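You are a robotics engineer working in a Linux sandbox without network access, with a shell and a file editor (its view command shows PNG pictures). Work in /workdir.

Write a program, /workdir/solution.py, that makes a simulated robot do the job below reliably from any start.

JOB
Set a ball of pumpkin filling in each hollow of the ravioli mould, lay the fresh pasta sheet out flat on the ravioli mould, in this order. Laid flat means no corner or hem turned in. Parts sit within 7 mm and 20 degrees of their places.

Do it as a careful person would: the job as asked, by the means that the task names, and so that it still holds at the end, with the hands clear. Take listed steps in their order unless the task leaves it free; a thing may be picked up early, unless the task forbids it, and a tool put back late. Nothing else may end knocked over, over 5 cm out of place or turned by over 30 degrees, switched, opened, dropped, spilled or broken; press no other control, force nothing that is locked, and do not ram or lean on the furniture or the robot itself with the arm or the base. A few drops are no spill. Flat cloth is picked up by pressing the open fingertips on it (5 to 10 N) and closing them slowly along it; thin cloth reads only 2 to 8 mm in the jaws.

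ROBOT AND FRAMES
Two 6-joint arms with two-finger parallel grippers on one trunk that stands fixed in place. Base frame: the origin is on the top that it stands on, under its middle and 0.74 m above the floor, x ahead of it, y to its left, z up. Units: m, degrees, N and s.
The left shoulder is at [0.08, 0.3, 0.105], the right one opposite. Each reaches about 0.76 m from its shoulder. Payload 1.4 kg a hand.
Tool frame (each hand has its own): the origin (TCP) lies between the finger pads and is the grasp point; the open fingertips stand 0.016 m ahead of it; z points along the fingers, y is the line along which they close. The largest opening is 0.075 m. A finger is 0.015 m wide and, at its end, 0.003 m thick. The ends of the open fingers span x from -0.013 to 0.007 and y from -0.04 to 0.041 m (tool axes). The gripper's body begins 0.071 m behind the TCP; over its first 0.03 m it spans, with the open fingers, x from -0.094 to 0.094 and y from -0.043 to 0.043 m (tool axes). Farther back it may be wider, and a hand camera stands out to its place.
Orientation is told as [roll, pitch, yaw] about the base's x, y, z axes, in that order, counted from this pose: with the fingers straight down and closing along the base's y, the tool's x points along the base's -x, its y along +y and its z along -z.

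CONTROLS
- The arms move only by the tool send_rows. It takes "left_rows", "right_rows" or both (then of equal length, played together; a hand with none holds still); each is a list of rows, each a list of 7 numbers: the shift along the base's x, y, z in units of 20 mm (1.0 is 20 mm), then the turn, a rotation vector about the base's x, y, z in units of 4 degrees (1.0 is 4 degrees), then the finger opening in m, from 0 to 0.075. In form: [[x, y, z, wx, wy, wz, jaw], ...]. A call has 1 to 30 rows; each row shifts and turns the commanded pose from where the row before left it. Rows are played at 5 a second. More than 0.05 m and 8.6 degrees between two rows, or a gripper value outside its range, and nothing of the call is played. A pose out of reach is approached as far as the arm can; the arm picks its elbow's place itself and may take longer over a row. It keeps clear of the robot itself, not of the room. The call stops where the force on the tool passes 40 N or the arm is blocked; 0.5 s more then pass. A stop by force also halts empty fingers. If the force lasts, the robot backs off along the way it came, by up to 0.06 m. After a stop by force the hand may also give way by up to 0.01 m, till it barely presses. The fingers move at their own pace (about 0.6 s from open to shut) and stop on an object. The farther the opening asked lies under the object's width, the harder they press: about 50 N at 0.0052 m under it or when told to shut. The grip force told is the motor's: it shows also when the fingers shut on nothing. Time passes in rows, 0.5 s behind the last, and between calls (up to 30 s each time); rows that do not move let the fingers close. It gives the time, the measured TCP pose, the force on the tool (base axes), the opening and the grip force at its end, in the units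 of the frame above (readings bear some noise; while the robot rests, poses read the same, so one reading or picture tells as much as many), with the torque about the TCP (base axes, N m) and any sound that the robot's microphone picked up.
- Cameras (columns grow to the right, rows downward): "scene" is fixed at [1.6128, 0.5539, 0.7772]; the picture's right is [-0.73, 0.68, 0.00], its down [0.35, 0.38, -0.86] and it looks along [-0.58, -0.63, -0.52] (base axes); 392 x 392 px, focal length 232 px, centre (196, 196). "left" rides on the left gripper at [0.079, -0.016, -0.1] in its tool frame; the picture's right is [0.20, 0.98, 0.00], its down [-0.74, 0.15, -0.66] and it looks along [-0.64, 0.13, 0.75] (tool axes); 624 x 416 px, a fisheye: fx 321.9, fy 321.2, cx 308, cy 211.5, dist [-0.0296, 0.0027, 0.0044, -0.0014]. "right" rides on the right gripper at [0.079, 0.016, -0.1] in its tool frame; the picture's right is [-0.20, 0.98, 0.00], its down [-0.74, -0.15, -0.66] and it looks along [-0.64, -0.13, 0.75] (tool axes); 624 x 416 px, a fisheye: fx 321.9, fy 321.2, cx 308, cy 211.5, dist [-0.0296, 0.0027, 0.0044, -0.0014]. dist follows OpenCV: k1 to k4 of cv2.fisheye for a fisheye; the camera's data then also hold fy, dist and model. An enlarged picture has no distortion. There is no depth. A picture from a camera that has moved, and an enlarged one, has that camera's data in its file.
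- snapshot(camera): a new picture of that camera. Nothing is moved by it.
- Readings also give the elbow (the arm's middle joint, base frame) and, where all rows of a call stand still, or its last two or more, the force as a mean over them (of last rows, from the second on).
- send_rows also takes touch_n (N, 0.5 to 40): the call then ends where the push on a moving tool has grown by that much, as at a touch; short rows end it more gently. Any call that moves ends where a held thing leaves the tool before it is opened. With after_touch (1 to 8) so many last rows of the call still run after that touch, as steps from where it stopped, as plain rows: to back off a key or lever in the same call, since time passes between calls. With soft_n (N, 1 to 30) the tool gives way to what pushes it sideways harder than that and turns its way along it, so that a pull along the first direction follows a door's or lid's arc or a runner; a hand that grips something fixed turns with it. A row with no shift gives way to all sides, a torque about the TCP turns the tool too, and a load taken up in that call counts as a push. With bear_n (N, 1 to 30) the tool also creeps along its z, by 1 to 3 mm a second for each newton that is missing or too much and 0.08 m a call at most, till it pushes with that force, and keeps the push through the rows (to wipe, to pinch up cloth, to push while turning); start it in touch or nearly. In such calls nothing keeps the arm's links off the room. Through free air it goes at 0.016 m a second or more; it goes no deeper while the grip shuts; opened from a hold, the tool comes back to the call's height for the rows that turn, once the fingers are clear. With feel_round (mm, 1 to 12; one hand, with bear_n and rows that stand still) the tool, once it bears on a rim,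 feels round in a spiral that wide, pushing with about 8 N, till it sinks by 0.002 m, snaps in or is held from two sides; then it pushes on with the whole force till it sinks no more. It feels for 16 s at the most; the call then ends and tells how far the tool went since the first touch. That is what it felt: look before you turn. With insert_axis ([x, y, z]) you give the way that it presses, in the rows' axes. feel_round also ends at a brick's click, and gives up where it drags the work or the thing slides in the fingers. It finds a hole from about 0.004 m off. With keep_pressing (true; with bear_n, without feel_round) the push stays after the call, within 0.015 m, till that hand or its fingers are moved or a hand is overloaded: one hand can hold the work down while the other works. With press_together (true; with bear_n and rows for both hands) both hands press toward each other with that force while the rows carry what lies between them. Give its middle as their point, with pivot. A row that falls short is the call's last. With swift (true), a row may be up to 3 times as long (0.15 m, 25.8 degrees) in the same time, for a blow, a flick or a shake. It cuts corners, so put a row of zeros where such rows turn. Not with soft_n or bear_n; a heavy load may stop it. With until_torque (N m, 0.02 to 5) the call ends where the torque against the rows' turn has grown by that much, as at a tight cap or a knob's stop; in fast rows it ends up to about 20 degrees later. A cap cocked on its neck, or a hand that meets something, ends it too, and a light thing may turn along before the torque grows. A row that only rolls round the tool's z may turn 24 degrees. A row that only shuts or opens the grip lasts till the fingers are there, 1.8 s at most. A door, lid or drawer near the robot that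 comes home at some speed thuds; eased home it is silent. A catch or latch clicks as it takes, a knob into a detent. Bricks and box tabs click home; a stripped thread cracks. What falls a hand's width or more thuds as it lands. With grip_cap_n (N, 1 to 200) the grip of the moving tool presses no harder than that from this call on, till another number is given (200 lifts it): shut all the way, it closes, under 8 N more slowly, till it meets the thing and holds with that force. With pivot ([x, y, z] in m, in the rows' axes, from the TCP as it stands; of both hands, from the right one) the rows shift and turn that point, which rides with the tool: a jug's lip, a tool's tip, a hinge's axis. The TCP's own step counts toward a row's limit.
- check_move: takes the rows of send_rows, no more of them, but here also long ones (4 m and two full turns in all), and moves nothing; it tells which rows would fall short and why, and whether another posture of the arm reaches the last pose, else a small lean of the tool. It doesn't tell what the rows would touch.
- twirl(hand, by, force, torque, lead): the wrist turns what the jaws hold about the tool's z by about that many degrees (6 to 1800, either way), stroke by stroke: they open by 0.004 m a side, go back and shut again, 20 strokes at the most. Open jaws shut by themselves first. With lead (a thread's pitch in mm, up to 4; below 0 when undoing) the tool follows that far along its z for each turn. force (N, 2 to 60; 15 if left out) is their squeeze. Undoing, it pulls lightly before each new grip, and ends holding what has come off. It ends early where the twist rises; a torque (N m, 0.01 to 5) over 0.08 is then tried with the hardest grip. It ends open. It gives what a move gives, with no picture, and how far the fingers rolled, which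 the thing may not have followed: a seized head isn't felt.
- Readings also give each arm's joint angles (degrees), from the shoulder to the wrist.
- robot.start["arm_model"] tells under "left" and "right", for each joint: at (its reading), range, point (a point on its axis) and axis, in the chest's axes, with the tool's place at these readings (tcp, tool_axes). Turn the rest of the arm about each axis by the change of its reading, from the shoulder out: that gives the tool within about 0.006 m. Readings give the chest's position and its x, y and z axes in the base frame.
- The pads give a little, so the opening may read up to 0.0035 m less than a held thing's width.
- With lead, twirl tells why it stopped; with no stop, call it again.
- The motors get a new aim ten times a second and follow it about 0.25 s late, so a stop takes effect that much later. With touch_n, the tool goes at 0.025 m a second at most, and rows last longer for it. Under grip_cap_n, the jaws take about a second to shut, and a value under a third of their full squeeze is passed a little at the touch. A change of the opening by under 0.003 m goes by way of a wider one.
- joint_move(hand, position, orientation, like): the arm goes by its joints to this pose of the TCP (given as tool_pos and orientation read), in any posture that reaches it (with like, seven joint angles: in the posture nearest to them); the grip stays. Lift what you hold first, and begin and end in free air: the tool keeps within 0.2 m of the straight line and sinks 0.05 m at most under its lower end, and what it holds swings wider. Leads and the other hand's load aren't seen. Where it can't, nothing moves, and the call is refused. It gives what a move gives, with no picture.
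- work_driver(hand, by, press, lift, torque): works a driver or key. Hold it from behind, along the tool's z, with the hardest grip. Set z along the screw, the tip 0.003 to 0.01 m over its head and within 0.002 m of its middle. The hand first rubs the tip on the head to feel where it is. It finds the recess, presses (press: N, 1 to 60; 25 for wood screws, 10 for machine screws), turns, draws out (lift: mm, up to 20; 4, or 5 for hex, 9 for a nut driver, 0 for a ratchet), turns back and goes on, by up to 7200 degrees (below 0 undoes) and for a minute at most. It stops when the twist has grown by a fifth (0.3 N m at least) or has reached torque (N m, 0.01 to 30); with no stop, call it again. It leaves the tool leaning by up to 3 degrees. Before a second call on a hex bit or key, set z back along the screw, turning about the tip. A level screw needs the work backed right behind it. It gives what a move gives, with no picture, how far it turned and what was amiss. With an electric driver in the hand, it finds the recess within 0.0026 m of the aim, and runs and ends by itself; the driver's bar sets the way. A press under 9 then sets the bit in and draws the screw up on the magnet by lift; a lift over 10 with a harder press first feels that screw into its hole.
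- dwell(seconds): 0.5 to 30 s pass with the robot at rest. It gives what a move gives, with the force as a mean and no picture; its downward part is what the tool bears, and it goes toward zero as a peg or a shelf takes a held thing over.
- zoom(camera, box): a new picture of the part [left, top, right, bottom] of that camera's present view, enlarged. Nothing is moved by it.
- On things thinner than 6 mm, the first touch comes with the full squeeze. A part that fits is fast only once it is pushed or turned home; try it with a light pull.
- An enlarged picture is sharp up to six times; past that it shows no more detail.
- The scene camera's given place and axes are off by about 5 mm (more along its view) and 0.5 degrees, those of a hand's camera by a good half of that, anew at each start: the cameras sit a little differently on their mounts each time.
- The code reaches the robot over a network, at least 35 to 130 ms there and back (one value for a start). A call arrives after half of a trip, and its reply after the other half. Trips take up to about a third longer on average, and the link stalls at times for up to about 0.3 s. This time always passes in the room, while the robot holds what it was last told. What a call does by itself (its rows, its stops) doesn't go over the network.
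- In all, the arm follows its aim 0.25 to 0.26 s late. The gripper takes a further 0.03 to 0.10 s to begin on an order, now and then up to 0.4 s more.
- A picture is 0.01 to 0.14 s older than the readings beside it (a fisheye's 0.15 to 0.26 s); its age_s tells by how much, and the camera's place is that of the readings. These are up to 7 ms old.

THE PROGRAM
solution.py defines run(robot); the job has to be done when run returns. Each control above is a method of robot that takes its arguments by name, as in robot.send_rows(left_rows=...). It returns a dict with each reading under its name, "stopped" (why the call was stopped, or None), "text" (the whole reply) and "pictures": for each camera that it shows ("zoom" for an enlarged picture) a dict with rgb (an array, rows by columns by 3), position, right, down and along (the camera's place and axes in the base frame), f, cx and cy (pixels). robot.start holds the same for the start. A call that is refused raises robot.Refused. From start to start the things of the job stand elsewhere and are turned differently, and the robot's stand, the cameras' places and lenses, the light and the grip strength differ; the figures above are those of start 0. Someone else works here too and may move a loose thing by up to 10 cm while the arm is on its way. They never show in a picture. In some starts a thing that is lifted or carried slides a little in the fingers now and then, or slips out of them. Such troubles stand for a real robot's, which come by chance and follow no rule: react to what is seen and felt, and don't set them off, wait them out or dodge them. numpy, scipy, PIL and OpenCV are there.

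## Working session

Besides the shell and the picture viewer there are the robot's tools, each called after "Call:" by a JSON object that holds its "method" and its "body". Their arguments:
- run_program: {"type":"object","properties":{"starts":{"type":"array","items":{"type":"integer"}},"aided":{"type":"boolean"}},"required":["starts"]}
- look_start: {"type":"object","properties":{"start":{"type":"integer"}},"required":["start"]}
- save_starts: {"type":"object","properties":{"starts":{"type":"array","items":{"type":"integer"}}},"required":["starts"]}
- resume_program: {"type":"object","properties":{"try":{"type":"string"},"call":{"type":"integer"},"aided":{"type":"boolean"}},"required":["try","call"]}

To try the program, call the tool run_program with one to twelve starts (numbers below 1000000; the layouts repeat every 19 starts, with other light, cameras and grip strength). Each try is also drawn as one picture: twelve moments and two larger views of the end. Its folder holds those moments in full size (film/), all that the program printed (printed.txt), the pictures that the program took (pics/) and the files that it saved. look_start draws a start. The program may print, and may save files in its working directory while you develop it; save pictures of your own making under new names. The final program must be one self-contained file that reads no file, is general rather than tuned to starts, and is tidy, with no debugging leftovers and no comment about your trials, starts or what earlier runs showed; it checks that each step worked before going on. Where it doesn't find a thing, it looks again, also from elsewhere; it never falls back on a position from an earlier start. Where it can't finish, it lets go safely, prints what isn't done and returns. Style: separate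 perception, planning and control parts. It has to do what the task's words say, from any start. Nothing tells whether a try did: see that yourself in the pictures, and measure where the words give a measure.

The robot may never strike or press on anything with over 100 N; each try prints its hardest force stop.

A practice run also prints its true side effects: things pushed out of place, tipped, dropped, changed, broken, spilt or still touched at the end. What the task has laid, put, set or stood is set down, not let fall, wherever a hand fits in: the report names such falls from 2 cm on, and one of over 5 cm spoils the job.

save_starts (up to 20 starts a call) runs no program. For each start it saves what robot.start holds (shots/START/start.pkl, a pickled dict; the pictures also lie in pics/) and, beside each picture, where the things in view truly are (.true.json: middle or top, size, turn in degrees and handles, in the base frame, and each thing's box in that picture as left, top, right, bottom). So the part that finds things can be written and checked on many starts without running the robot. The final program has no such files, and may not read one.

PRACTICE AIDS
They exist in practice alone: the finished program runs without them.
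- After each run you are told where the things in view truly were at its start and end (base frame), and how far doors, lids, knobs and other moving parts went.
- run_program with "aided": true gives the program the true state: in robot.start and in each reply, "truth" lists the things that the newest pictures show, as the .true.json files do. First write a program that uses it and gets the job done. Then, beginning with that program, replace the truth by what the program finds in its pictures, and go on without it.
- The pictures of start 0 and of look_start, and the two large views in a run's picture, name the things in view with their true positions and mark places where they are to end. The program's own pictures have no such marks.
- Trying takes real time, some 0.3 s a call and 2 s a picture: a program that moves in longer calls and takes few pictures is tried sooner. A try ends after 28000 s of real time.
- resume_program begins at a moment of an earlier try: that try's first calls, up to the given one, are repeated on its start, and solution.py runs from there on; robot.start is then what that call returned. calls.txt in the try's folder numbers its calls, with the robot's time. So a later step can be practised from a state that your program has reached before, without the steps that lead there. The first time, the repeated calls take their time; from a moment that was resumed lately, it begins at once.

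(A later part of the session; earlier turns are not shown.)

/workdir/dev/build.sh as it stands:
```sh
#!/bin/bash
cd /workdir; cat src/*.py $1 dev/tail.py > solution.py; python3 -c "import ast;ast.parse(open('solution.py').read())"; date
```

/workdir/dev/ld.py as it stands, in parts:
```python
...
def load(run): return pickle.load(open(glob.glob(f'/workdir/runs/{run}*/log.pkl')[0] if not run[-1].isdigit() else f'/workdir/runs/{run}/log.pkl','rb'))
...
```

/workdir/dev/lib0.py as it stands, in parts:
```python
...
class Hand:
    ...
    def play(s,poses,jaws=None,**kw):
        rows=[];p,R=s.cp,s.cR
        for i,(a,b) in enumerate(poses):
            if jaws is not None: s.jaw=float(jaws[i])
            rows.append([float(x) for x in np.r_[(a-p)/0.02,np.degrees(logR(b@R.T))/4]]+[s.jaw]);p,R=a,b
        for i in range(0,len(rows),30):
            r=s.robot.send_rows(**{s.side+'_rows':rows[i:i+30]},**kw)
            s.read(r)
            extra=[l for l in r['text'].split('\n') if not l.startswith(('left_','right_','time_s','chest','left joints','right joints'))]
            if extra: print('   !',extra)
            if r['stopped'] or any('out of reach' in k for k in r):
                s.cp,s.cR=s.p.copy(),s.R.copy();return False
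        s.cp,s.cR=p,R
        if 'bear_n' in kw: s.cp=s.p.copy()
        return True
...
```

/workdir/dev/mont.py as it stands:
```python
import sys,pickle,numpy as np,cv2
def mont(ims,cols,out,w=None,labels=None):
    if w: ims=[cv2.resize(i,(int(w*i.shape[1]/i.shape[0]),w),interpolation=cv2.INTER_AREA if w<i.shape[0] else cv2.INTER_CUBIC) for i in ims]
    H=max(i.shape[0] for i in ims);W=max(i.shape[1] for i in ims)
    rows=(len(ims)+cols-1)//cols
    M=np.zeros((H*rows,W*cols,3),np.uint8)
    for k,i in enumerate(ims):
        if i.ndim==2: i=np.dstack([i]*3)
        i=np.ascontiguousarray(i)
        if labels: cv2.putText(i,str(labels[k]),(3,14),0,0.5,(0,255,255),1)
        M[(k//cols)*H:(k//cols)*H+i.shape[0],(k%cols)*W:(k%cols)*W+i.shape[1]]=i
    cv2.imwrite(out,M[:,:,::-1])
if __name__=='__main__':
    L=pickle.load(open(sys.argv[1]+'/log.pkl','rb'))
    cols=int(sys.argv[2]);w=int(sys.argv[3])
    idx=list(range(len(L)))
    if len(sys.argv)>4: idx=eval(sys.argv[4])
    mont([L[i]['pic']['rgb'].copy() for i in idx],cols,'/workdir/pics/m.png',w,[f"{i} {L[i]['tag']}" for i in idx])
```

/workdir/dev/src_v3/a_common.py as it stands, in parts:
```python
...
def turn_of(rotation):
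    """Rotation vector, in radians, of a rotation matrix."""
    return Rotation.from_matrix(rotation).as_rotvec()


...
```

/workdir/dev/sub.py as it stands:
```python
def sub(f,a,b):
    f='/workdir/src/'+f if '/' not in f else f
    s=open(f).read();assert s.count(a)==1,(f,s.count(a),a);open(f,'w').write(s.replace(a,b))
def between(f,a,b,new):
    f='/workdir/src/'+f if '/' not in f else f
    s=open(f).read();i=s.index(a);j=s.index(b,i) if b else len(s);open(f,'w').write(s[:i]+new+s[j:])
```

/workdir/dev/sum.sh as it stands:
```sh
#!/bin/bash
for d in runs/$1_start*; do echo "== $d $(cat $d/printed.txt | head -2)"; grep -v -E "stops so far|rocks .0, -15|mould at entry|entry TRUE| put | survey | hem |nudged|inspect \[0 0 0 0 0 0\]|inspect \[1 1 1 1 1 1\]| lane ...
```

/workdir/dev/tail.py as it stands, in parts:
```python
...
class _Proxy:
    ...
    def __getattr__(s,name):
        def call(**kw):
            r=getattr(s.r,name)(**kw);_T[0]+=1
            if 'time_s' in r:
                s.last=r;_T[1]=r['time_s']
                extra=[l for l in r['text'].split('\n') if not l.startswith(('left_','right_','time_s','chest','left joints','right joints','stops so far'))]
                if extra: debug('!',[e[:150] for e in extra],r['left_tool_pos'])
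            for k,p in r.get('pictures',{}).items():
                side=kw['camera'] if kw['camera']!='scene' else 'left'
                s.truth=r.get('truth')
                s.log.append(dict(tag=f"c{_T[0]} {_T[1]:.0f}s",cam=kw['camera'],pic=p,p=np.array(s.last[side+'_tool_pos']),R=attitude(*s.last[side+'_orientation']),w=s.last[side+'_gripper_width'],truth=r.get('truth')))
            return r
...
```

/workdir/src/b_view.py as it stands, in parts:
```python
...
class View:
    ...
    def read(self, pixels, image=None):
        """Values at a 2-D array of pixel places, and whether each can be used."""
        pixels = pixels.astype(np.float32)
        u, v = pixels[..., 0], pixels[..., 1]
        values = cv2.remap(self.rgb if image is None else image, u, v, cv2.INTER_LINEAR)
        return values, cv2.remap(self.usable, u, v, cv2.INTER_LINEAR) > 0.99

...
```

```bash
cd /workdir; dev/sum.sh 035 150 | grep -v -E "rocks \[0, -15, -28, -28, -28, -24, -12\]|mould at entry|entry TRUE| put "
```

```text
== runs/035_start11 
[173 177s] sheet [599.4 290.7] -134.2 footing -13 TRUE [596,288,23] -134.9 h
[186 195s] slide [20. 24.] True [ 2.7 -1.6 -4.8]
[192 206s] sheet [632.8 307.6] -134.3 footing 14 TRUE [622,304,22] -133.4 h
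[193 206s] hold left 1 -32 [0, 0, 0, 0, 0, 0, 0]
[217 235s] touch 2.1 [67.6 3.6 7.4] -2.5
[221 241s] pinched 2.6
[238 267s] laid [-1.7 -4.8] 7 17 TRUE [-2,-6,6] [[85,67,1],[-102,47,-1],[-84,-79,-4],[95,-51,5]] 0.99 top 0.043 0,-2,z21,t0
[246 277s] nudge [-0.8 39.7 0. ] [ 1.7 4.8 -0. ] [-1.6 42.8 4.3]
[252 283s] laid [-0.1 3.6] 8 4 TRUE [-2,4,6] [[86,77,-2],[-101,57,-1],[-83,-70,0],[95,-40,1]] 0.99 top 0.041 0,-2,z21,t0
== runs/035_start12 
[190 187s] sheet [608.4 292.1] -128.5 footing -67 TRUE [597,287,16] -135.2 h
[200 200s] slide [-16.5 47.2] True [-1.2 0.5 2. ]
[207 210s] sheet [577.6 335.5] -135.9 footing -6 TRUE [581,331,25] -141.2 h
[218 224s] slide [-12. 20.] True [-1.6 1.4 1. ]
[225 233s] sheet [564.8 352.4] -144.2 footing 17 TRUE [568,346,27] -148.6 h
[226 233s] hold left 1 -8 [16, 8, 0, 0, 0, 0, 0]
[249 260s] touch -0.2 [68.2 -1. 9.6] -1.0
[253 270s] pinched 3.2
[256 276s] rocks [20, 8, -4, -20, -28, -24, -12]
[268 294s] laid [-3.4 -2.5] 6 9 TRUE [-2,-2,6] [[87,66,1],[-100,55,0],[-87,-72,-1],[91,-52,1]] 0.98 top 0.042 1,-1,z21,t0
== runs/035_start13 
[152 163s] sheet [596.9 287.7] -135.2 footing 19 TRUE [598,286,26] -134.1 h
[153 163s] hold left 1 -20 [8, 0, 0, 0, 0, 0, 0]
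[175 189s] touch -0.9 [65.4 2.2 10.3] 2.4
[179 195s] pinched 2.3
[182 200s] rocks [8, -7, -24, -28, -28, -24, -12]
[194 217s] laid [0. 2.1] 2 3 TRUE [-2,3,6] [[93,65,1],[-96,65,1],[-89,-63,3],[85,-55,5]] 0.97 top 0.043 1,-3,z21,t0
== runs/035_start14 
[89 68s] take failed left [168.9 455.1 18. ] pitch 0 49.9
[116 88s] mould lost
[119 91s] inspect [0 0 1 1 0 1] [0 1 1 1 1 1] -1,-25,z58,t1 -1,1,z21,t0 -0,1,z21,t0
[133 101s] mould lost
[136 104s] inspect [0 0 1 1 0 1] [0 1 1 1 1 1] -1,-25,z59,t1 -1,1,z21,t0 -0,1,z21,t0
[153 116s] mould lost
[156 119s] inspect [0 0 1 1 0 1] [0 1 1 1 1 1] -1,1,z21,t0 -0,1,z21,t0
[168 126s] mould lost
[171 130s] inspect [0 0 1 1 0 1] [0 1 1 1 1 1] -1,-24,z60,t1 -1,1,z21,t0 -0,1,z21,t0
[183 137s] mould lost
[186 140s] inspect [0 0 1 1 0 1] [0 1 1 1 1 1] -1,-22,z59,t1 -1,1,z21,t0 -0,1,z21,t0
[199 148s] mould lost
[202 152s] inspect [0 0 1 1 0 1] [0 1 1 1 1 1] -1,1,z21,t0 -0,1,z21,t0
[214 159s] mould lost
[217 162s] inspect [0 0 1 1 0 1] [0 1 1 1 1 1] -1,1,z21,t0 -0,1,z21,t0
[232 171s] mould lost
[235 174s] inspect [0 0 1 1 0 1] [0 1 1 1 1 1] -1,1,z21,t0 -0,1,z21,t0
[251 185s] mould lost
[254 188s] inspect [0 0 1 1 0 1] [0 1 1 1 1 1] -1,1,z21,t0 -0,1,z21,t0
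[268 196s] mould lost
[271 200s] inspect [0 0 1 1 0 1] [0 1 1 1 1 1] -1,1,z21,t0 -0,1,z21,t0
[290 212s] mould lost
[293 216s] inspect [0 0 1 1 0 1] [0 1 1 1 1 1] -1,-25,z68,t0 -1,1,z21,t0 -0,1,z21,t0
[405 342s] sheet [125.4 -82.6] 94.6 footing -32 TRUE [131,-75,18] 90.5 hem
[414 355s] slide [ 25.2 -43.2] True [-0.4 -1.8 7. ]
[419 364s] sheet [131.8 -94.5] 96.3 footing -19 TRUE [135,-88,19] 92.3 hem
[427 374s] slide [ 24. -36.] True [0.1 0.2 6.9]
[434 384s] sheet [ 142.3 -135. ] 96.8 footing 10 TRUE [149,-130,22] 93.5 he
[435 384s] hold left -1 0 [4, 0, 0, 0, 0, 0, 0]
[457 412s] touch -3.3 [65.6 0.7 12.7] 0.1
[461 422s] pinched 2.9
[464 428s] rocks [0, 0, -8, -20, -28, -24, -12]
[476 445s] laid [ 0. -4.9] 1 2 TRUE [0,-3,7] [[94,59,1],[-93,62,1],[-90,-66,1],[88,-62,1]] 0.98 top 0.045 -0,-0,z21,t0 3,-3,z23,t29 -1,1,z21,t0 0,-0,z
[485 456s] nudge [ 0. 39.6 0. ] [-0. 4.9 -0. ] [ 1.4 42.6 -0.5]
[493 462s] laid [-2.8 -1.2] 0 2 TRUE [-2,0,6] [[93,62,1],[-94,67,1],[-93,-62,2],[87,-60,1]] 0.98 top 0.044 -0,-0,z21,t0 3,-3,z23,t28 -1,1,z21,t0 0,-0,
== runs/035_start15 
[159 165s] sheet [598.8 281.3] -141.1 footing -17 TRUE [597,287,21] -134.7 h
[171 183s] slide [16. 40.] True [ 3.5 -1.5 -1.2]
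[177 195s] sheet [633.2 307.3] -135.3 footing -10 TRUE [628,317,23] -129.5 h
[188 212s] slide [-12. 24.] True [-0.6 -2.3 -1.6]
[195 223s] sheet [622.1 327.7] -144.4 footing 18 TRUE [618,332,26] -140.2 h
[196 223s] hold left 1 -20 [0, 0, 0, 0, 0, 0, 0]
[217 249s] touch -1.6 [67.4 -1.2 11. ] -0.1
[221 256s] pinched 2.3
[238 282s] laid [-2. 0.4] 6 1 TRUE [1,1,6] [[91,68,1],[-96,58,1],[-84,-69,0],[94,-49,1]] 0.98 top 0.044 0,-1,z21,t0
== runs/035_start16 
[118 109s] take failed left [437.3 33.3 -5.3] pitch -12 50.0
[175 165s] inspect [1 1 1 1 0 1] [1 1 1 1 0 1] 1,1,z21,t0 0,-1,z21,t0 -1,-1,z21,t0 -1,-1,z21,t0 -0,-1,z21,t0
[179 171s] sheet [597.5 285.7] -138.8 footing 7 TRUE [597,287,27] -136.5 h
[190 188s] slide [8. 8.] True [ 2.8 -1.6 -1.5]
[196 197s] sheet [609.8 287.7] -141.6 footing 16 TRUE [609,291,27] -138.5 h
[197 197s] hold left 1 -20 [16, 0, 0, 0, 0, 0, 0]
[219 223s] touch -0.5 [67.2 -1. 9.9] -0.6
[223 234s] pinched 3.1
[226 239s] rocks [12, 0, -12, -24, -28, -24, -12]
[240 257s] laid [-0.9 -2.2] 8 50 TRUE [-1,-3,6] [[87,69,1],[-99,52,0],[-82,-75,-2],[86,-55,2]] 0.97 top 0.046 0,-1,z21,t0
== runs/035_start17 
[143 102s] mould lost
[146 104s] inspect [0 1 1 1 0 1] [1 1 1 1 0 1] 1,0,z21,t0 -1,-1,z21,t0 0,-0,z21,t0
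[150 108s] mould lost
[153 110s] inspect [0 1 0 1 0 1] [1 1 0 1 0 1] 1,0,z21,t0 -1,-1,z21,t0 0,-0,z21,t0
[219 178s] sheet [600.9 289.4] -132.4 footing -25 TRUE [597,287,23] -135.2 h
[229 191s] slide [-16. 40.] True [ 0.1 -1.1 3.2]
[236 201s] sheet [582.1 320.5] -148.2 footing 29 TRUE [582,317,26] -148.8 h
[237 201s] hold left 1 -16 [8, 0, 0, 0, 0, 0, 0]
[258 227s] touch -3.9 [68.5 -0.6 13.3] -4.5
[262 233s] pinched 2.5
[265 239s] mould not seen at entry
[265 239s] rocks [12, -3, -16, -28, -28, -24, -12]
[278 257s] laid [-2.8 1.8] 3 0 TRUE [0,2,6] [[94,66,1],[-95,63,1],[-86,-65,2],[89,-54,1]] 0.98 top 0.044 1,0,z21,t0
== runs/035_start18 Not done: the sheet does not lie flat on the middle of the mould
[265 179s] inspect [1 1 1 1 0 1] [1 1 1 1 0 1]
[269 184s] sheet [601.9 288.5] -135.4 footing 0 TRUE [598,286,26] -133.8 h
[271 190s] ! ['stops so far: 1, the hardest at 55 N', 'stopped in row 11 (left hand): the force on the tool passed its limit at 55 N (the readings are
[271 190s] interrupted stopped in row 11 (left hand): the force on the tool passed its limit at 55 N (the readings are from after the stop); 
[272 191s] ! ['stops so far: 1, the hardest at 55 N'] [0.6045, 0.3147, 0.1042]
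[274 194s] ! ['stops so far: 1, the hardest at 55 N'] [0.547, 0.3003, 0.1391]
[275 194s] sheet [598.1 288.3] -135.4 footing -1 TRUE [598,286,26] -133.8 h
[277 200s] ! ['stops so far: 2, the hardest at 55 N', 'stopped in row 18 (left hand): the force on the tool passed its limit at 47 N (the readings are
[277 200s] interrupted stopped in row 18 (left hand): the force on the tool passed its limit at 47 N (the readings are from after the stop); 
[278 202s] ! ['stops so far: 2, the hardest at 55 N'] [0.6232, 0.3252, 0.1009]
[280 206s] ! ['stops so far: 2, the hardest at 55 N'] [0.5343, 0.3032, 0.1264]
[281 206s] sheet [602.6 283.7] -138.6 footing -2 TRUE [599,283,26] -135.7 h
[283 214s] ! ['stops so far: 2, the hardest at 55 N'] [0.6444, 0.3469, 0.068]
[284 215s] ! ['stops so far: 2, the hardest at 55 N'] [0.6444, 0.3468, 0.0585]
[285 216s] ! ['stops so far: 2, the hardest at 55 N'] [0.6449, 0.3467, 0.0579]
[286 217s] ! ['stops so far: 2, the hardest at 55 N'] [0.6452, 0.3467, 0.0571]
[287 218s] ! ['stops so far: 2, the hardest at 55 N'] [0.6472, 0.3462, 0.0566]
[288 219s] ! ['stops so far: 2, the hardest at 55 N'] [0.6476, 0.3464, 0.0563]
[288 219s] slide [28. 8.] True [-0.4 3.1 13.2]
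[289 221s] ! ['stops so far: 2, the hardest at 55 N'] [0.6711, 0.349, 0.0567]
[290 222s] ! ['stops so far: 2, the hardest at 55 N'] [0.6768, 0.3497, 0.0576]
[291 224s] ! ['stops so far: 3, the hardest at 55 N', 'stopped in row 4 (left hand): the force on the tool passed its limit at 40 N (the readings are 
[291 224s] interrupted stopped in row 4 (left hand): the force on the tool passed its limit at 40 N (the readings are from after the stop); 
[292 225s] ! ['stops so far: 3, the hardest at 55 N'] [0.6834, 0.3518, 0.1198]
[297 232s] ! ['stops so far: 4, the hardest at 55 N', 'stopped in row 19 (left hand): the force on the tool passed its limit at 40 N (the readings are
[297 232s] interrupted stopped in row 19 (left hand): the force on the tool passed its limit at 40 N (the readings are from after the stop); 
[299 235s] ! ['stops so far: 4, the hardest at 55 N'] [0.5419, 0.2963, 0.1337]
[300 235s] sheet [616.5 287. ] -145.7 footing -3 TRUE [612,288,26] -140.6 h
[302 241s] ! ['stops so far: 4, the hardest at 55 N'] [0.6024, 0.2211, 0.0756]
[303 242s] ! ['stops so far: 4, the hardest at 55 N'] [0.6002, 0.2212, 0.0621]
[304 243s] ! ['stops so far: 4, the hardest at 55 N'] [0.6007, 0.2215, 0.0602]
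[305 244s] ! ['stops so far: 4, the hardest at 55 N'] [0.5996, 0.2213, 0.0573]
[306 245s] ! ['stops so far: 4, the hardest at 55 N'] [0.6011, 0.2212, 0.0576]
[307 246s] ! ['stops so far: 4, the hardest at 55 N'] [0.6019, 0.2211, 0.0555]
[308 247s] ! ['stops so far: 4, the hardest at 55 N'] [0.6021, 0.2214, 0.0549]
[309 248s] ! ['stops so far: 4, the hardest at 55 N'] [0.6018, 0.2209, 0.0543]
[309 248s] slide [20. -4.] True [ 0.1 -0.3 10.2]
[310 250s] ! ['stops so far: 4, the hardest at 55 N'] [0.6158, 0.2175, 0.0543]
[311 251s] ! ['stops so far: 4, the hardest at 55 N'] [0.6217, 0.2162, 0.0545]
[312 252s] ! ['stops so far: 4, the hardest at 55 N'] [0.6231, 0.2164, 0.0821]
[314 258s] ! ['stops so far: 4, the hardest at 55 N'] [0.5962, 0.304, 0.1462]
[315 258s] sheet [634.1 287.2] -138.2 footing 8 TRUE [622,284,26] -133.9 h
[317 266s] ! ['stops so far: 4, the hardest at 55 N'] [0.6749, 0.3477, 0.0727]
[318 267s] ! ['stops so far: 4, the hardest at 55 N'] [0.6761, 0.3474, 0.0613]
[319 268s] ! ['stops so far: 4, the hardest at 55 N'] [0.6771, 0.3475, 0.0607]
[320 269s] ! ['stops so far: 4, the hardest at 55 N'] [0.6776, 0.347, 0.0599]
[321 270s] ! ['stops so far: 4, the hardest at 55 N'] [0.6801, 0.3469, 0.059]
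[321 270s] slide [8. 8.] True [ 2. -0.1 16.6]
[322 272s] ! ['stops so far: 4, the hardest at 55 N'] [0.6863, 0.3556, 0.0587]
[323 273s] ! ['stops so far: 4, the hardest at 55 N'] [0.686, 0.3549, 0.0856]
[325 279s] ! ['stops so far: 4, the hardest at 55 N'] [0.592, 0.3004, 0.1455]
[326 279s] sheet [634.5 285.6] -140.2 footing 8 TRUE [625,284,26] -135.8 h
[328 287s] ! ['stops so far: 4, the hardest at 55 N'] [0.6763, 0.3431, 0.0681]
[329 288s] ! ['stops so far: 4, the hardest at 55 N'] [0.6796, 0.3437, 0.0606]
[330 289s] ! ['stops so far: 4, the hardest at 55 N'] [0.6801, 0.3434, 0.0603]
[331 290s] ! ['stops so far: 4, the hardest at 55 N'] [0.6826, 0.343, 0.0577]
[332 291s] ! ['stops so far: 4, the hardest at 55 N'] [0.6837, 0.3433, 0.0561]
[333 292s] ! ['stops so far: 4, the hardest at 55 N'] [0.6839, 0.3439, 0.0555]
[334 293s] ! ['stops so far: 4, the hardest at 55 N'] [0.6844, 0.3449, 0.0545]
[334 293s] slide [8. 8.] True [ 3.8 1.3 12.1]
[335 294s] ! ['stops so far: 4, the hardest at 55 N'] [0.6886, 0.3507, 0.054]
[336 295s] ! ['stops so far: 4, the hardest at 55 N'] [0.6915, 0.3538, 0.0534]
[337 296s] ! ['stops so far: 4, the hardest at 55 N'] [0.7, 0.3546, 0.0941]
[339 298s] ! ['stops so far: 5, the hardest at 55 N', 'stopped in row 1 (left hand): the force on the tool passed its limit at 40 N (the readings are 
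[339 298s] interrupted stopped in row 1 (left hand): the force on the tool passed its limit at 40 N (the readings are from after the stop); 
[340 299s] ! ['stops so far: 5, the hardest at 55 N'] [0.6963, 0.3532, 0.0993]
[346 304s] ! ['stops so far: 6, the hardest at 55 N', 'stopped in row 10 (left hand): the force on the tool passed its limit at 40 N (the readings are
[346 304s] interrupted stopped in row 10 (left hand): the force on the tool passed its limit at 40 N (the readings are from after the stop); 
[347 305s] ! ['stops so far: 6, the hardest at 55 N'] [0.6087, 0.3073, 0.1217]
[349 309s] ! ['stops so far: 7, the hardest at 55 N', 'stopped in row 14 (left hand): the force on the tool passed its limit at 40 N (the readings are
[349 309s] interrupted stopped in row 14 (left hand): the force on the tool passed its limit at 40 N (the readings are from after the stop); 
[350 310s] ! ['stops so far: 8, the hardest at 55 N', 'stopped in row 1 (left hand): the force on the tool passed its limit at 40 N (the readings are 
[352 312s] ! ['stops so far: 8, the hardest at 55 N'] [0.5688, 0.3018, 0.1379]
[353 312s] sheet [643.2 285.6] -145.2 footing 19 TRUE [635,286,25] -140.8 h
[354 312s] hold left 1 -24 [8, 0, 0, 0, 0, 0, 0]
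[356 318s] ! ['stops so far: 8, the hardest at 55 N'] [0.4662, 0.1019, 0.0797]
[359 322s] ! ['stops so far: 8, the hardest at 55 N'] [0.3563, 0.0559, 0.0793]
[362 324s] ! ['stops so far: 8, the hardest at 55 N'] [0.3924, 0.1017, 0.1497]
[365 328s] ! ['stops so far: 8, the hardest at 55 N'] [0.5865, 0.2521, 0.0809]
[367 329s] ! ['stops so far: 8, the hardest at 55 N'] [0.5864, 0.2527, 0.0756]
[368 331s] ! ['stops so far: 8, the hardest at 55 N'] [0.587, 0.2535, 0.0641]
[369 332s] ! ['stops so far: 8, the hardest at 55 N'] [0.5867, 0.2536, 0.0622]
[370 332s] ! ['stops so far: 8, the hardest at 55 N'] [0.587, 0.2533, 0.0604]
[371 334s] ! ['stops so far: 8, the hardest at 55 N'] [0.5871, 0.2537, 0.0581]
[372 334s] ! ['stops so far: 8, the hardest at 55 N'] [0.5877, 0.2538, 0.0556]
[373 335s] ! ['stops so far: 8, the hardest at 55 N'] [0.5874, 0.2532, 0.0552]
[374 335s] touch -11.0 [62.6 4.6 20.6] 2.0
[375 344s] ! ['stops so far: 8, the hardest at 55 N'] [0.5891, 0.2526, 0.0553]
[376 345s] ! ['stops so far: 8, the hardest at 55 N'] [0.5892, 0.2526, 0.0553]
[377 347s] ! ['stops so far: 8, the hardest at 55 N'] [0.5889, 0.2539, 0.0778]
[378 347s] pinched 2.7
[379 352s] ! ['stops so far: 8, the hardest at 55 N'] [0.5429, 0.1435, 0.1803]
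[381 352s] rocks [8, -11, -20, -28, -28, -24, -12]
[382 359s] ! ['stops so far: 8, the hardest at 55 N'] [0.3762, 0.0573, 0.0948]
[383 361s] ! ['stops so far: 8, the hardest at 55 N'] [0.3621, 0.0515, 0.0721]
[384 362s] ! ['stops so far: 8, the hardest at 55 N'] [0.362, 0.0515, 0.0721]
[386 365s] ! ['stops so far: 8, the hardest at 55 N'] [0.3633, 0.0511, 0.0731]
[388 366s] ! ['stops so far: 8, the hardest at 55 N'] [0.3639, 0.0517, 0.1003]
[390 369s] ! ['stops so far: 8, the hardest at 55 N'] [0.3936, 0.1027, 0.151]
[392 369s] laid [13.9 1.8] 3 235 TRUE [13,0,8] [[98,61,1],[-82,60,5],[-71,-66,1],[103,-49,-2]] 0.92 top 0.053 1,-1,z21,t0 0,-1,z21,t0
[394 372s] ! ['stops so far: 8, the hardest at 55 N'] [0.4642, 0.1035, 0.0853]
[395 373s] ! ['stops so far: 8, the hardest at 55 N'] [0.4639, 0.1036, 0.0696]
[395 373s] nudge [-61.6 0. 0. ] [-13.9 -0. -0. ] [-64.5 1.7 20.8]
[396 375s] ! ['stops so far: 8, the hardest at 55 N'] [0.4747, 0.1085, 0.0681]
[397 376s] ! ['stops so far: 8, the hardest at 55 N'] [0.4772, 0.1105, 0.0682]
[398 377s] ! ['stops so far: 8, the hardest at 55 N'] [0.4803, 0.1099, 0.1033]
[400 380s] ! ['stops so far: 8, the hardest at 55 N'] [0.3923, 0.1004, 0.1509]
[402 380s] laid [13.8 1.7] 3 218 TRUE [13,0,8] [[98,61,1],[-82,60,5],[-71,-66,1],[103,-49,-2]] 0.92 top 0.053 1,-1,z21,t0 0,-1,z21,t0
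[404 383s] ! ['stops so far: 8, the hardest at 55 N'] [0.4614, 0.1034, 0.0817]
[405 384s] ! ['stops so far: 8, the hardest at 55 N'] [0.4628, 0.1035, 0.068]
[405 384s] nudge [-61.7 0. 0. ] [-13.8 -0. -0. ] [-63.5 1.3 19.2]
[406 386s] ! ['stops so far: 8, the hardest at 55 N'] [0.4745, 0.108, 0.069]
[407 387s] ! ['stops so far: 8, the hardest at 55 N'] [0.4765, 0.107, 0.1036]
[409 390s] ! ['stops so far: 8, the hardest at 55 N'] [0.3937, 0.1021, 0.1495]
[411 390s] laid [12.9 1.3] 3 210 TRUE [13,0,8] [[98,61,1],[-82,60,5],[-71,-66,1],[103,-49,-2]] 0.92 top 0.053 1,-1,z21,t0 0,-1,z21,t0
[413 393s] ! ['stops so far: 8, the hardest at 55 N'] [0.4648, 0.1053, 0.0833]
[414 395s] ! ['stops so far: 8, the hardest at 55 N'] [0.465, 0.1031, 0.0691]
[414 395s] nudge [-62.6 0. 0. ] [-12.9 -0. -0. ] [-65.3 2.6 20.3]
[415 396s] ! ['stops so far: 8, the hardest at 55 N'] [0.4756, 0.1083, 0.0689]
[416 398s] ! ['stops so far: 8, the hardest at 55 N'] [0.4793, 0.1072, 0.104]
[418 400s] ! ['stops so far: 8, the hardest at 55 N'] [0.3954, 0.1018, 0.1498]
[420 400s] laid [12.7 1. ] 3 216 TRUE [13,0,8] [[98,61,1],[-82,61,5],[-71,-66,1],[103,-49,-2]] 0.92 top 0.053 1,-1,z21,t0 0,-1,z21,t0
[422 403s] ! ['stops so far: 8, the hardest at 55 N'] [0.4646, 0.1038, 0.0837]
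[423 405s] ! ['stops so far: 8, the hardest at 55 N'] [0.4644, 0.1038, 0.0685]
[423 405s] nudge [-62.8 0. 0. ] [-12.7 -0. -0. ] [-65. 1.8 19.7]
[424 406s] ! ['stops so far: 8, the hardest at 55 N'] [0.4745, 0.108, 0.0687]
[425 407s] ! ['stops so far: 8, the hardest at 55 N'] [0.4761, 0.1095, 0.0679]
[426 409s] ! ['stops so far: 8, the hardest at 55 N'] [0.4798, 0.1086, 0.1044]
[428 411s] ! ['stops so far: 8, the hardest at 55 N'] [0.3938, 0.0998, 0.1507]
[430 411s] laid [12.5 0.8] 3 252 TRUE [13,0,8] [[98,61,1],[-82,61,5],[-71,-66,1],[103,-49,-2]] 0.92 top 0.053 1,-1,z21,t0 0,-1,z21,t0
[432 415s] ! ['stops so far: 8, the hardest at 55 N'] [0.4655, 0.102, 0.0846]
[433 416s] ! ['stops so far: 8, the hardest at 55 N'] [0.4646, 0.1026, 0.0683]
[433 416s] nudge [-63. 0. 0.] [-12.5 -0. -0. ] [-64.7 2.9 19.5]
[434 417s] ! ['stops so far: 8, the hardest at 55 N'] [0.4753, 0.1081, 0.0669]
[435 419s] ! ['stops so far: 8, the hardest at 55 N'] [0.4786, 0.1064, 0.1022]
[437 421s] ! ['stops so far: 8, the hardest at 55 N'] [0.3933, 0.1008, 0.1523]
[439 421s] laid [12.7 0.5] 4 206 TRUE [13,0,8] [[98,61,1],[-82,61,5],[-71,-66,1],[103,-49,-2]] 0.92 top 0.053 1,-1,z21,t0 0,-1,z21,t0
[441 425s] ! ['stops so far: 8, the hardest at 55 N'] [0.4643, 0.1007, 0.0862]
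[442 426s] ! ['stops so far: 8, the hardest at 55 N'] [0.4634, 0.1037, 0.0692]
[442 426s] nudge [-62.8 0. 0. ] [-12.7 -0. -0. ] [-64.1 1.4 20.4]
[443 428s] ! ['stops so far: 8, the hardest at 55 N'] [0.4751, 0.1077, 0.0692]
[444 429s] ! ['stops so far: 8, the hardest at 55 N'] [0.4786, 0.1051, 0.1044]
[446 432s] ! ['stops so far: 8, the hardest at 55 N'] [0.3937, 0.1028, 0.1494]
[448 432s] laid [13.2 0.5] 4 224 TRUE [13,0,8] [[98,61,1],[-82,61,5],[-71,-66,1],[103,-49,-2]] 0.92 top 0.053 1,-1,z21,t0 0,-1,z21,t0
[450 438s] ! ['stops so far: 8, the hardest at 55 N'] [0.154, 0.5526, 0.1499]
[452 439s] ! ['stops so far: 8, the hardest at 55 N'] [0.154, 0.5526, 0.1498]
== runs/035_start4 Not done: 3 of the hollows have no ball
```

```bash
cd /workdir; python3 - <<'EOF'
exec(open('dev/sub.py').read())
sub('dev/tail.py',"'chest','left joints','right joints'))]","'chest','left joints','right joints','stops so far'))]")
EOF
sed -i 's/grep -v -E " survey /grep -v -E "stops so far|rocks .0, -15|mould at entry|entry TRUE| put | survey /' dev/sum.sh
cut -c1-120 runs/035_start4/dbg.txt | awk 'NR<=16 || NR%8==0' | head -30; grep -E "survey|lane|stopped in" runs/035_start18/dbg.txt | cut -c1-60,190-330 | head -14; python3 - <<'EOF'
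import sys;sys.path.insert(0,'dev')
from ld import *
for r in ('035_start18','035_start17','035_start11'):
    L=load(r);e=[e for e in L if 'true' in e][-1];print(r,e['mount']*1000,(e['true'][0]-e['p'])*1000,np.degrees(turn_of(e['true'][1]@e['R'].T)))
EOF
```

```text
[7 8s] survey left [390.5  93.2  26. ] 56.0
[106 101s] put 2 err [-0.1  0.9 -8.7]
[108 102s] put 2 err [-0.2  1.  -8.9]
[110 103s] put 2 err [-0.3  1.1 -9.1]
[112 104s] put 2 err [-0.3  1.2 -9.2]
[114 105s] put 2 err [-0.6  1.2 -9.1]
[125 111s] put 2 err [ -0.2  -0.7 -11.2]
[127 112s] put 2 err [ -0.2  -0.8 -11.1]
[129 114s] put 2 err [ -0.2  -0.7 -11. ]
[131 115s] put 2 err [ -0.2  -0.8 -11. ]
[133 116s] put 2 err [ -0.2  -0.7 -10.9]
[144 122s] put 2 err [  0.5  -0.9 -10.8]
[146 123s] put 2 err [  0.7  -0.5 -10.6]
[148 124s] put 2 err [  0.9  -0.5 -10.5]
[150 125s] put 2 err [  0.8  -0.5 -10.4]
[152 126s] put 2 err [  0.9  -0.5 -10.4]
[186 145s] put 2 err [  0.    0.1 -10.2]
[220 164s] put 2 err [  0.2  -0.6 -10. ]
[245 179s] put 2 err [ -0.7  -0.2 -11.3]
[279 197s] put 2 err [  0.  -0. -11.]
[304 211s] put 2 err [  0.3  -0.2 -11. ]
[338 230s] put 2 err [  0.5   0.5 -11.4]
[372 250s] put 2 err [  0.   -0.3 -12.4]
[397 263s] put 2 err [ -0.3   0.4 -11.6]
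[431 282s] put 2 err [ -0.2   0.4 -12.5]
[456 296s] put 2 err [ -0.2   0.4 -10. ]
[490 315s] put 2 err [  0.6  -0.1 -12. ]
[524 334s] put 2 err [ -0.6  -0.  -11.3]
[549 348s] put 2 err [ -0.1   0.1 -11.4]
[583 367s] put 2 err [ -0.1  -0.6 -12.2]
[7 8s] survey left [408.4  70.9  26. ] 23.8
[265 179s] survey left [410.4  70.1  27.3] 23.6
[271 190s] ! ['stops so far: 1, the hardest at 55 N', 'stoppse is now the me'] [0.6054, 0.3142, 0.0835]
[271 190s] interrupted stopped in row 11 (left hand): the fo
[277 200s] ! ['stops so far: 2, the hardest at 55 N', 'stoppse is now the me'] [0.6298, 0.3233, 0.0858]
[277 200s] interrupted stopped in row 18 (left hand): the fo
[291 224s] ! ['stops so far: 3, the hardest at 55 N', 'stoppe is now the mea'] [0.6849, 0.3495, 0.0931]
[291 224s] interrupted stopped in row 4 (left hand): the for
[297 232s] ! ['stops so far: 4, the hardest at 55 N', 'stoppse is now the me'] [0.5973, 0.3141, 0.1448]
[297 232s] interrupted stopped in row 19 (left hand): the fo
[339 298s] ! ['stops so far: 5, the hardest at 55 N', 'stoppe is now the mea'] [0.6978, 0.3502, 0.0743]
[339 298s] interrupted stopped in row 1 (left hand): the for
[346 304s] ! ['stops so far: 6, the hardest at 55 N', 'stoppse is now the me'] [0.6097, 0.3082, 0.0974]
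[346 304s] interrupted stopped in row 10 (left hand): the fo
035_start18 [ 2.   0.2 -3.7] [ 0.   0.  -0.2] [2.5 2.9 0. ]
035_start17 [ 3.6 -2.  -3.4] [0.  0.  1.4] [2.1 0.1 0. ]
035_start11 [-2.  -0.4  0.4] [0.  0.  1.2] [-2.2 -3.5 -0. ]
```

View /workdir/runs/035_start18/film.png

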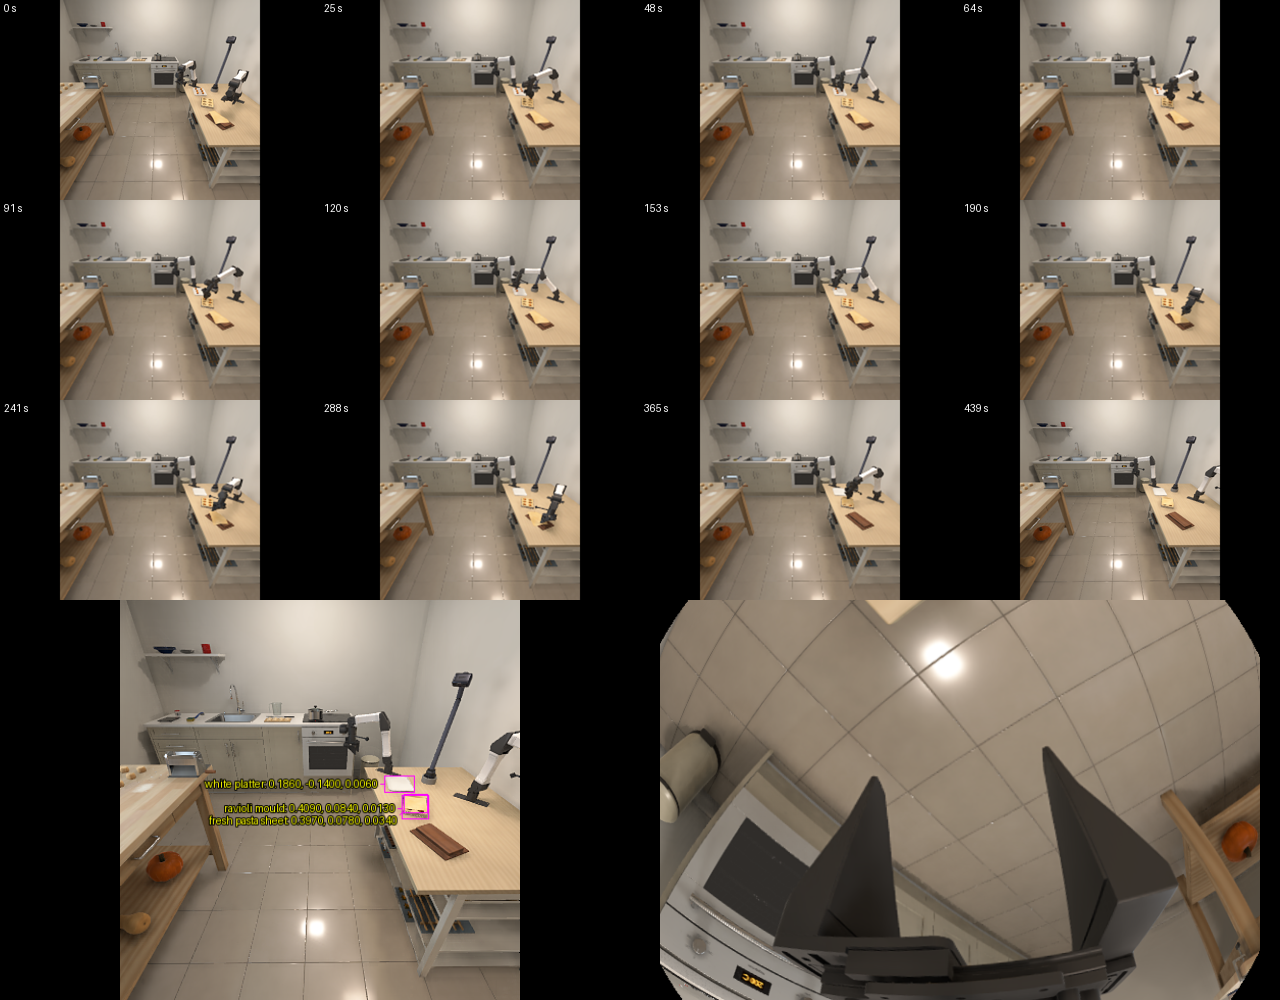

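```bash
cd /workdir; grep -E " lane | end " runs/035_start18/dbg.txt | cut -c1-150; ls runs/035_start18; grep -h -E "slide|touch" runs/03[05]*/dbg.txt | grep -o -E "(touch \S+|True .*)" | tr '\n' ';' | tr -s ' '; echo; python3 - <<'EOF'
import sys;sys.path.insert(0,'dev')
from ld import *
L=load('035_start4');S=[e for e in L if 95<int(e['tag'].split()[0][1:])<130 and e['cam']=='left']
for e in S: print(e['tag'],e['p']*1000,round(e['w']*1000,1),[t['centre'] for t in e['truth'] if 'ball' in t['name'] and np.linalg.norm(np.array(t['centre'])-e['p'])<0.04])
mont([e['pic']['rgb'][:330,100:520].copy() for e in S[:6]],3,'pics/m.png',330,[e['tag'] for e in S])
EOF
```

```text
[360 322s] lane [408.8  69.5  34.2] -152.8 skew -3.7 [-4.3  0.3 -1. ]
[384 362s] end [56.6  1.4 23.6] 2.9
calls.txt
dbg.txt
film
film.png
log.pkl
pics
printed.txt
solution.py
True [ 0.5 -1.6 -5. ];touch 1.7;True [-0.6 -2.4 3. ];touch -2.8;touch -2.5;True [ 5.5 0.7 -6.7];True [ 0.9 -1. -4.8];touch 1.1;touch 0.0;touch -4.5;True [ 2.7 -1.6 -4.8];touch 2.1;True [-1.2 0.5 2. ];True [-1.6 1.4 1. ];touch -0.2;touch -0.9;True [-0.4 -1.8 7. ];True [0.1 0.2 6.9];touch -3.3;True [ 3.5 -1.5 -1.2];True [-0.6 -2.3 -1.6];touch -1.6;True [ 2.8 -1.6 -1.5];touch -0.5;True [ 0.1 -1.1 3.2];touch -3.9;True [-0.4 3.1 13.2];True [ 0.1 -0.3 10.2];True [ 2. -0.1 16.6];True [ 3.8 1.3 12.1];touch -11.0;
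c99 96s [418.1  74.5  80.3] 28.1 [[0.42, 0.078, 0.065]]
c102 98s [413.8  67.   53.5] 28.1 [[0.417, 0.07, 0.039]]
c104 100s [413.5  67.8  54.1] 28.1 [[0.416, 0.071, 0.039]]
c106 101s [414.1  68.   55. ] 28.1 [[0.416, 0.071, 0.039]]
c108 102s [414.1  68.   55.1] 28.1 [[0.416, 0.071, 0.039]]
c110 103s [414.6  68.3  55.2] 28.1 [[0.416, 0.071, 0.04]]
c112 104s [414.6  68.2  55.3] 28.1 [[0.416, 0.071, 0.04]]
c114 105s [414.7  68.2  55.2] 28.1 [[0.416, 0.07, 0.04]]
c119 107s [413.2  71.3  77.4] 28.1 [[0.415, 0.073, 0.062]]
c121 109s [415.4  70.1  58.9] 28.1 [[0.417, 0.072, 0.044]]
c123 110s [414.3  70.3  56.7] 28.1 [[0.416, 0.072, 0.042]]
c125 111s [414.3  70.3  56.7] 28.1 [[0.416, 0.072, 0.042]]
c127 112s [414.3  70.3  56.6] 28.1 [[0.416, 0.072, 0.042]]
c129 114s [414.3  70.3  56.6] 28.1 [[0.416, 0.072, 0.042]]
```

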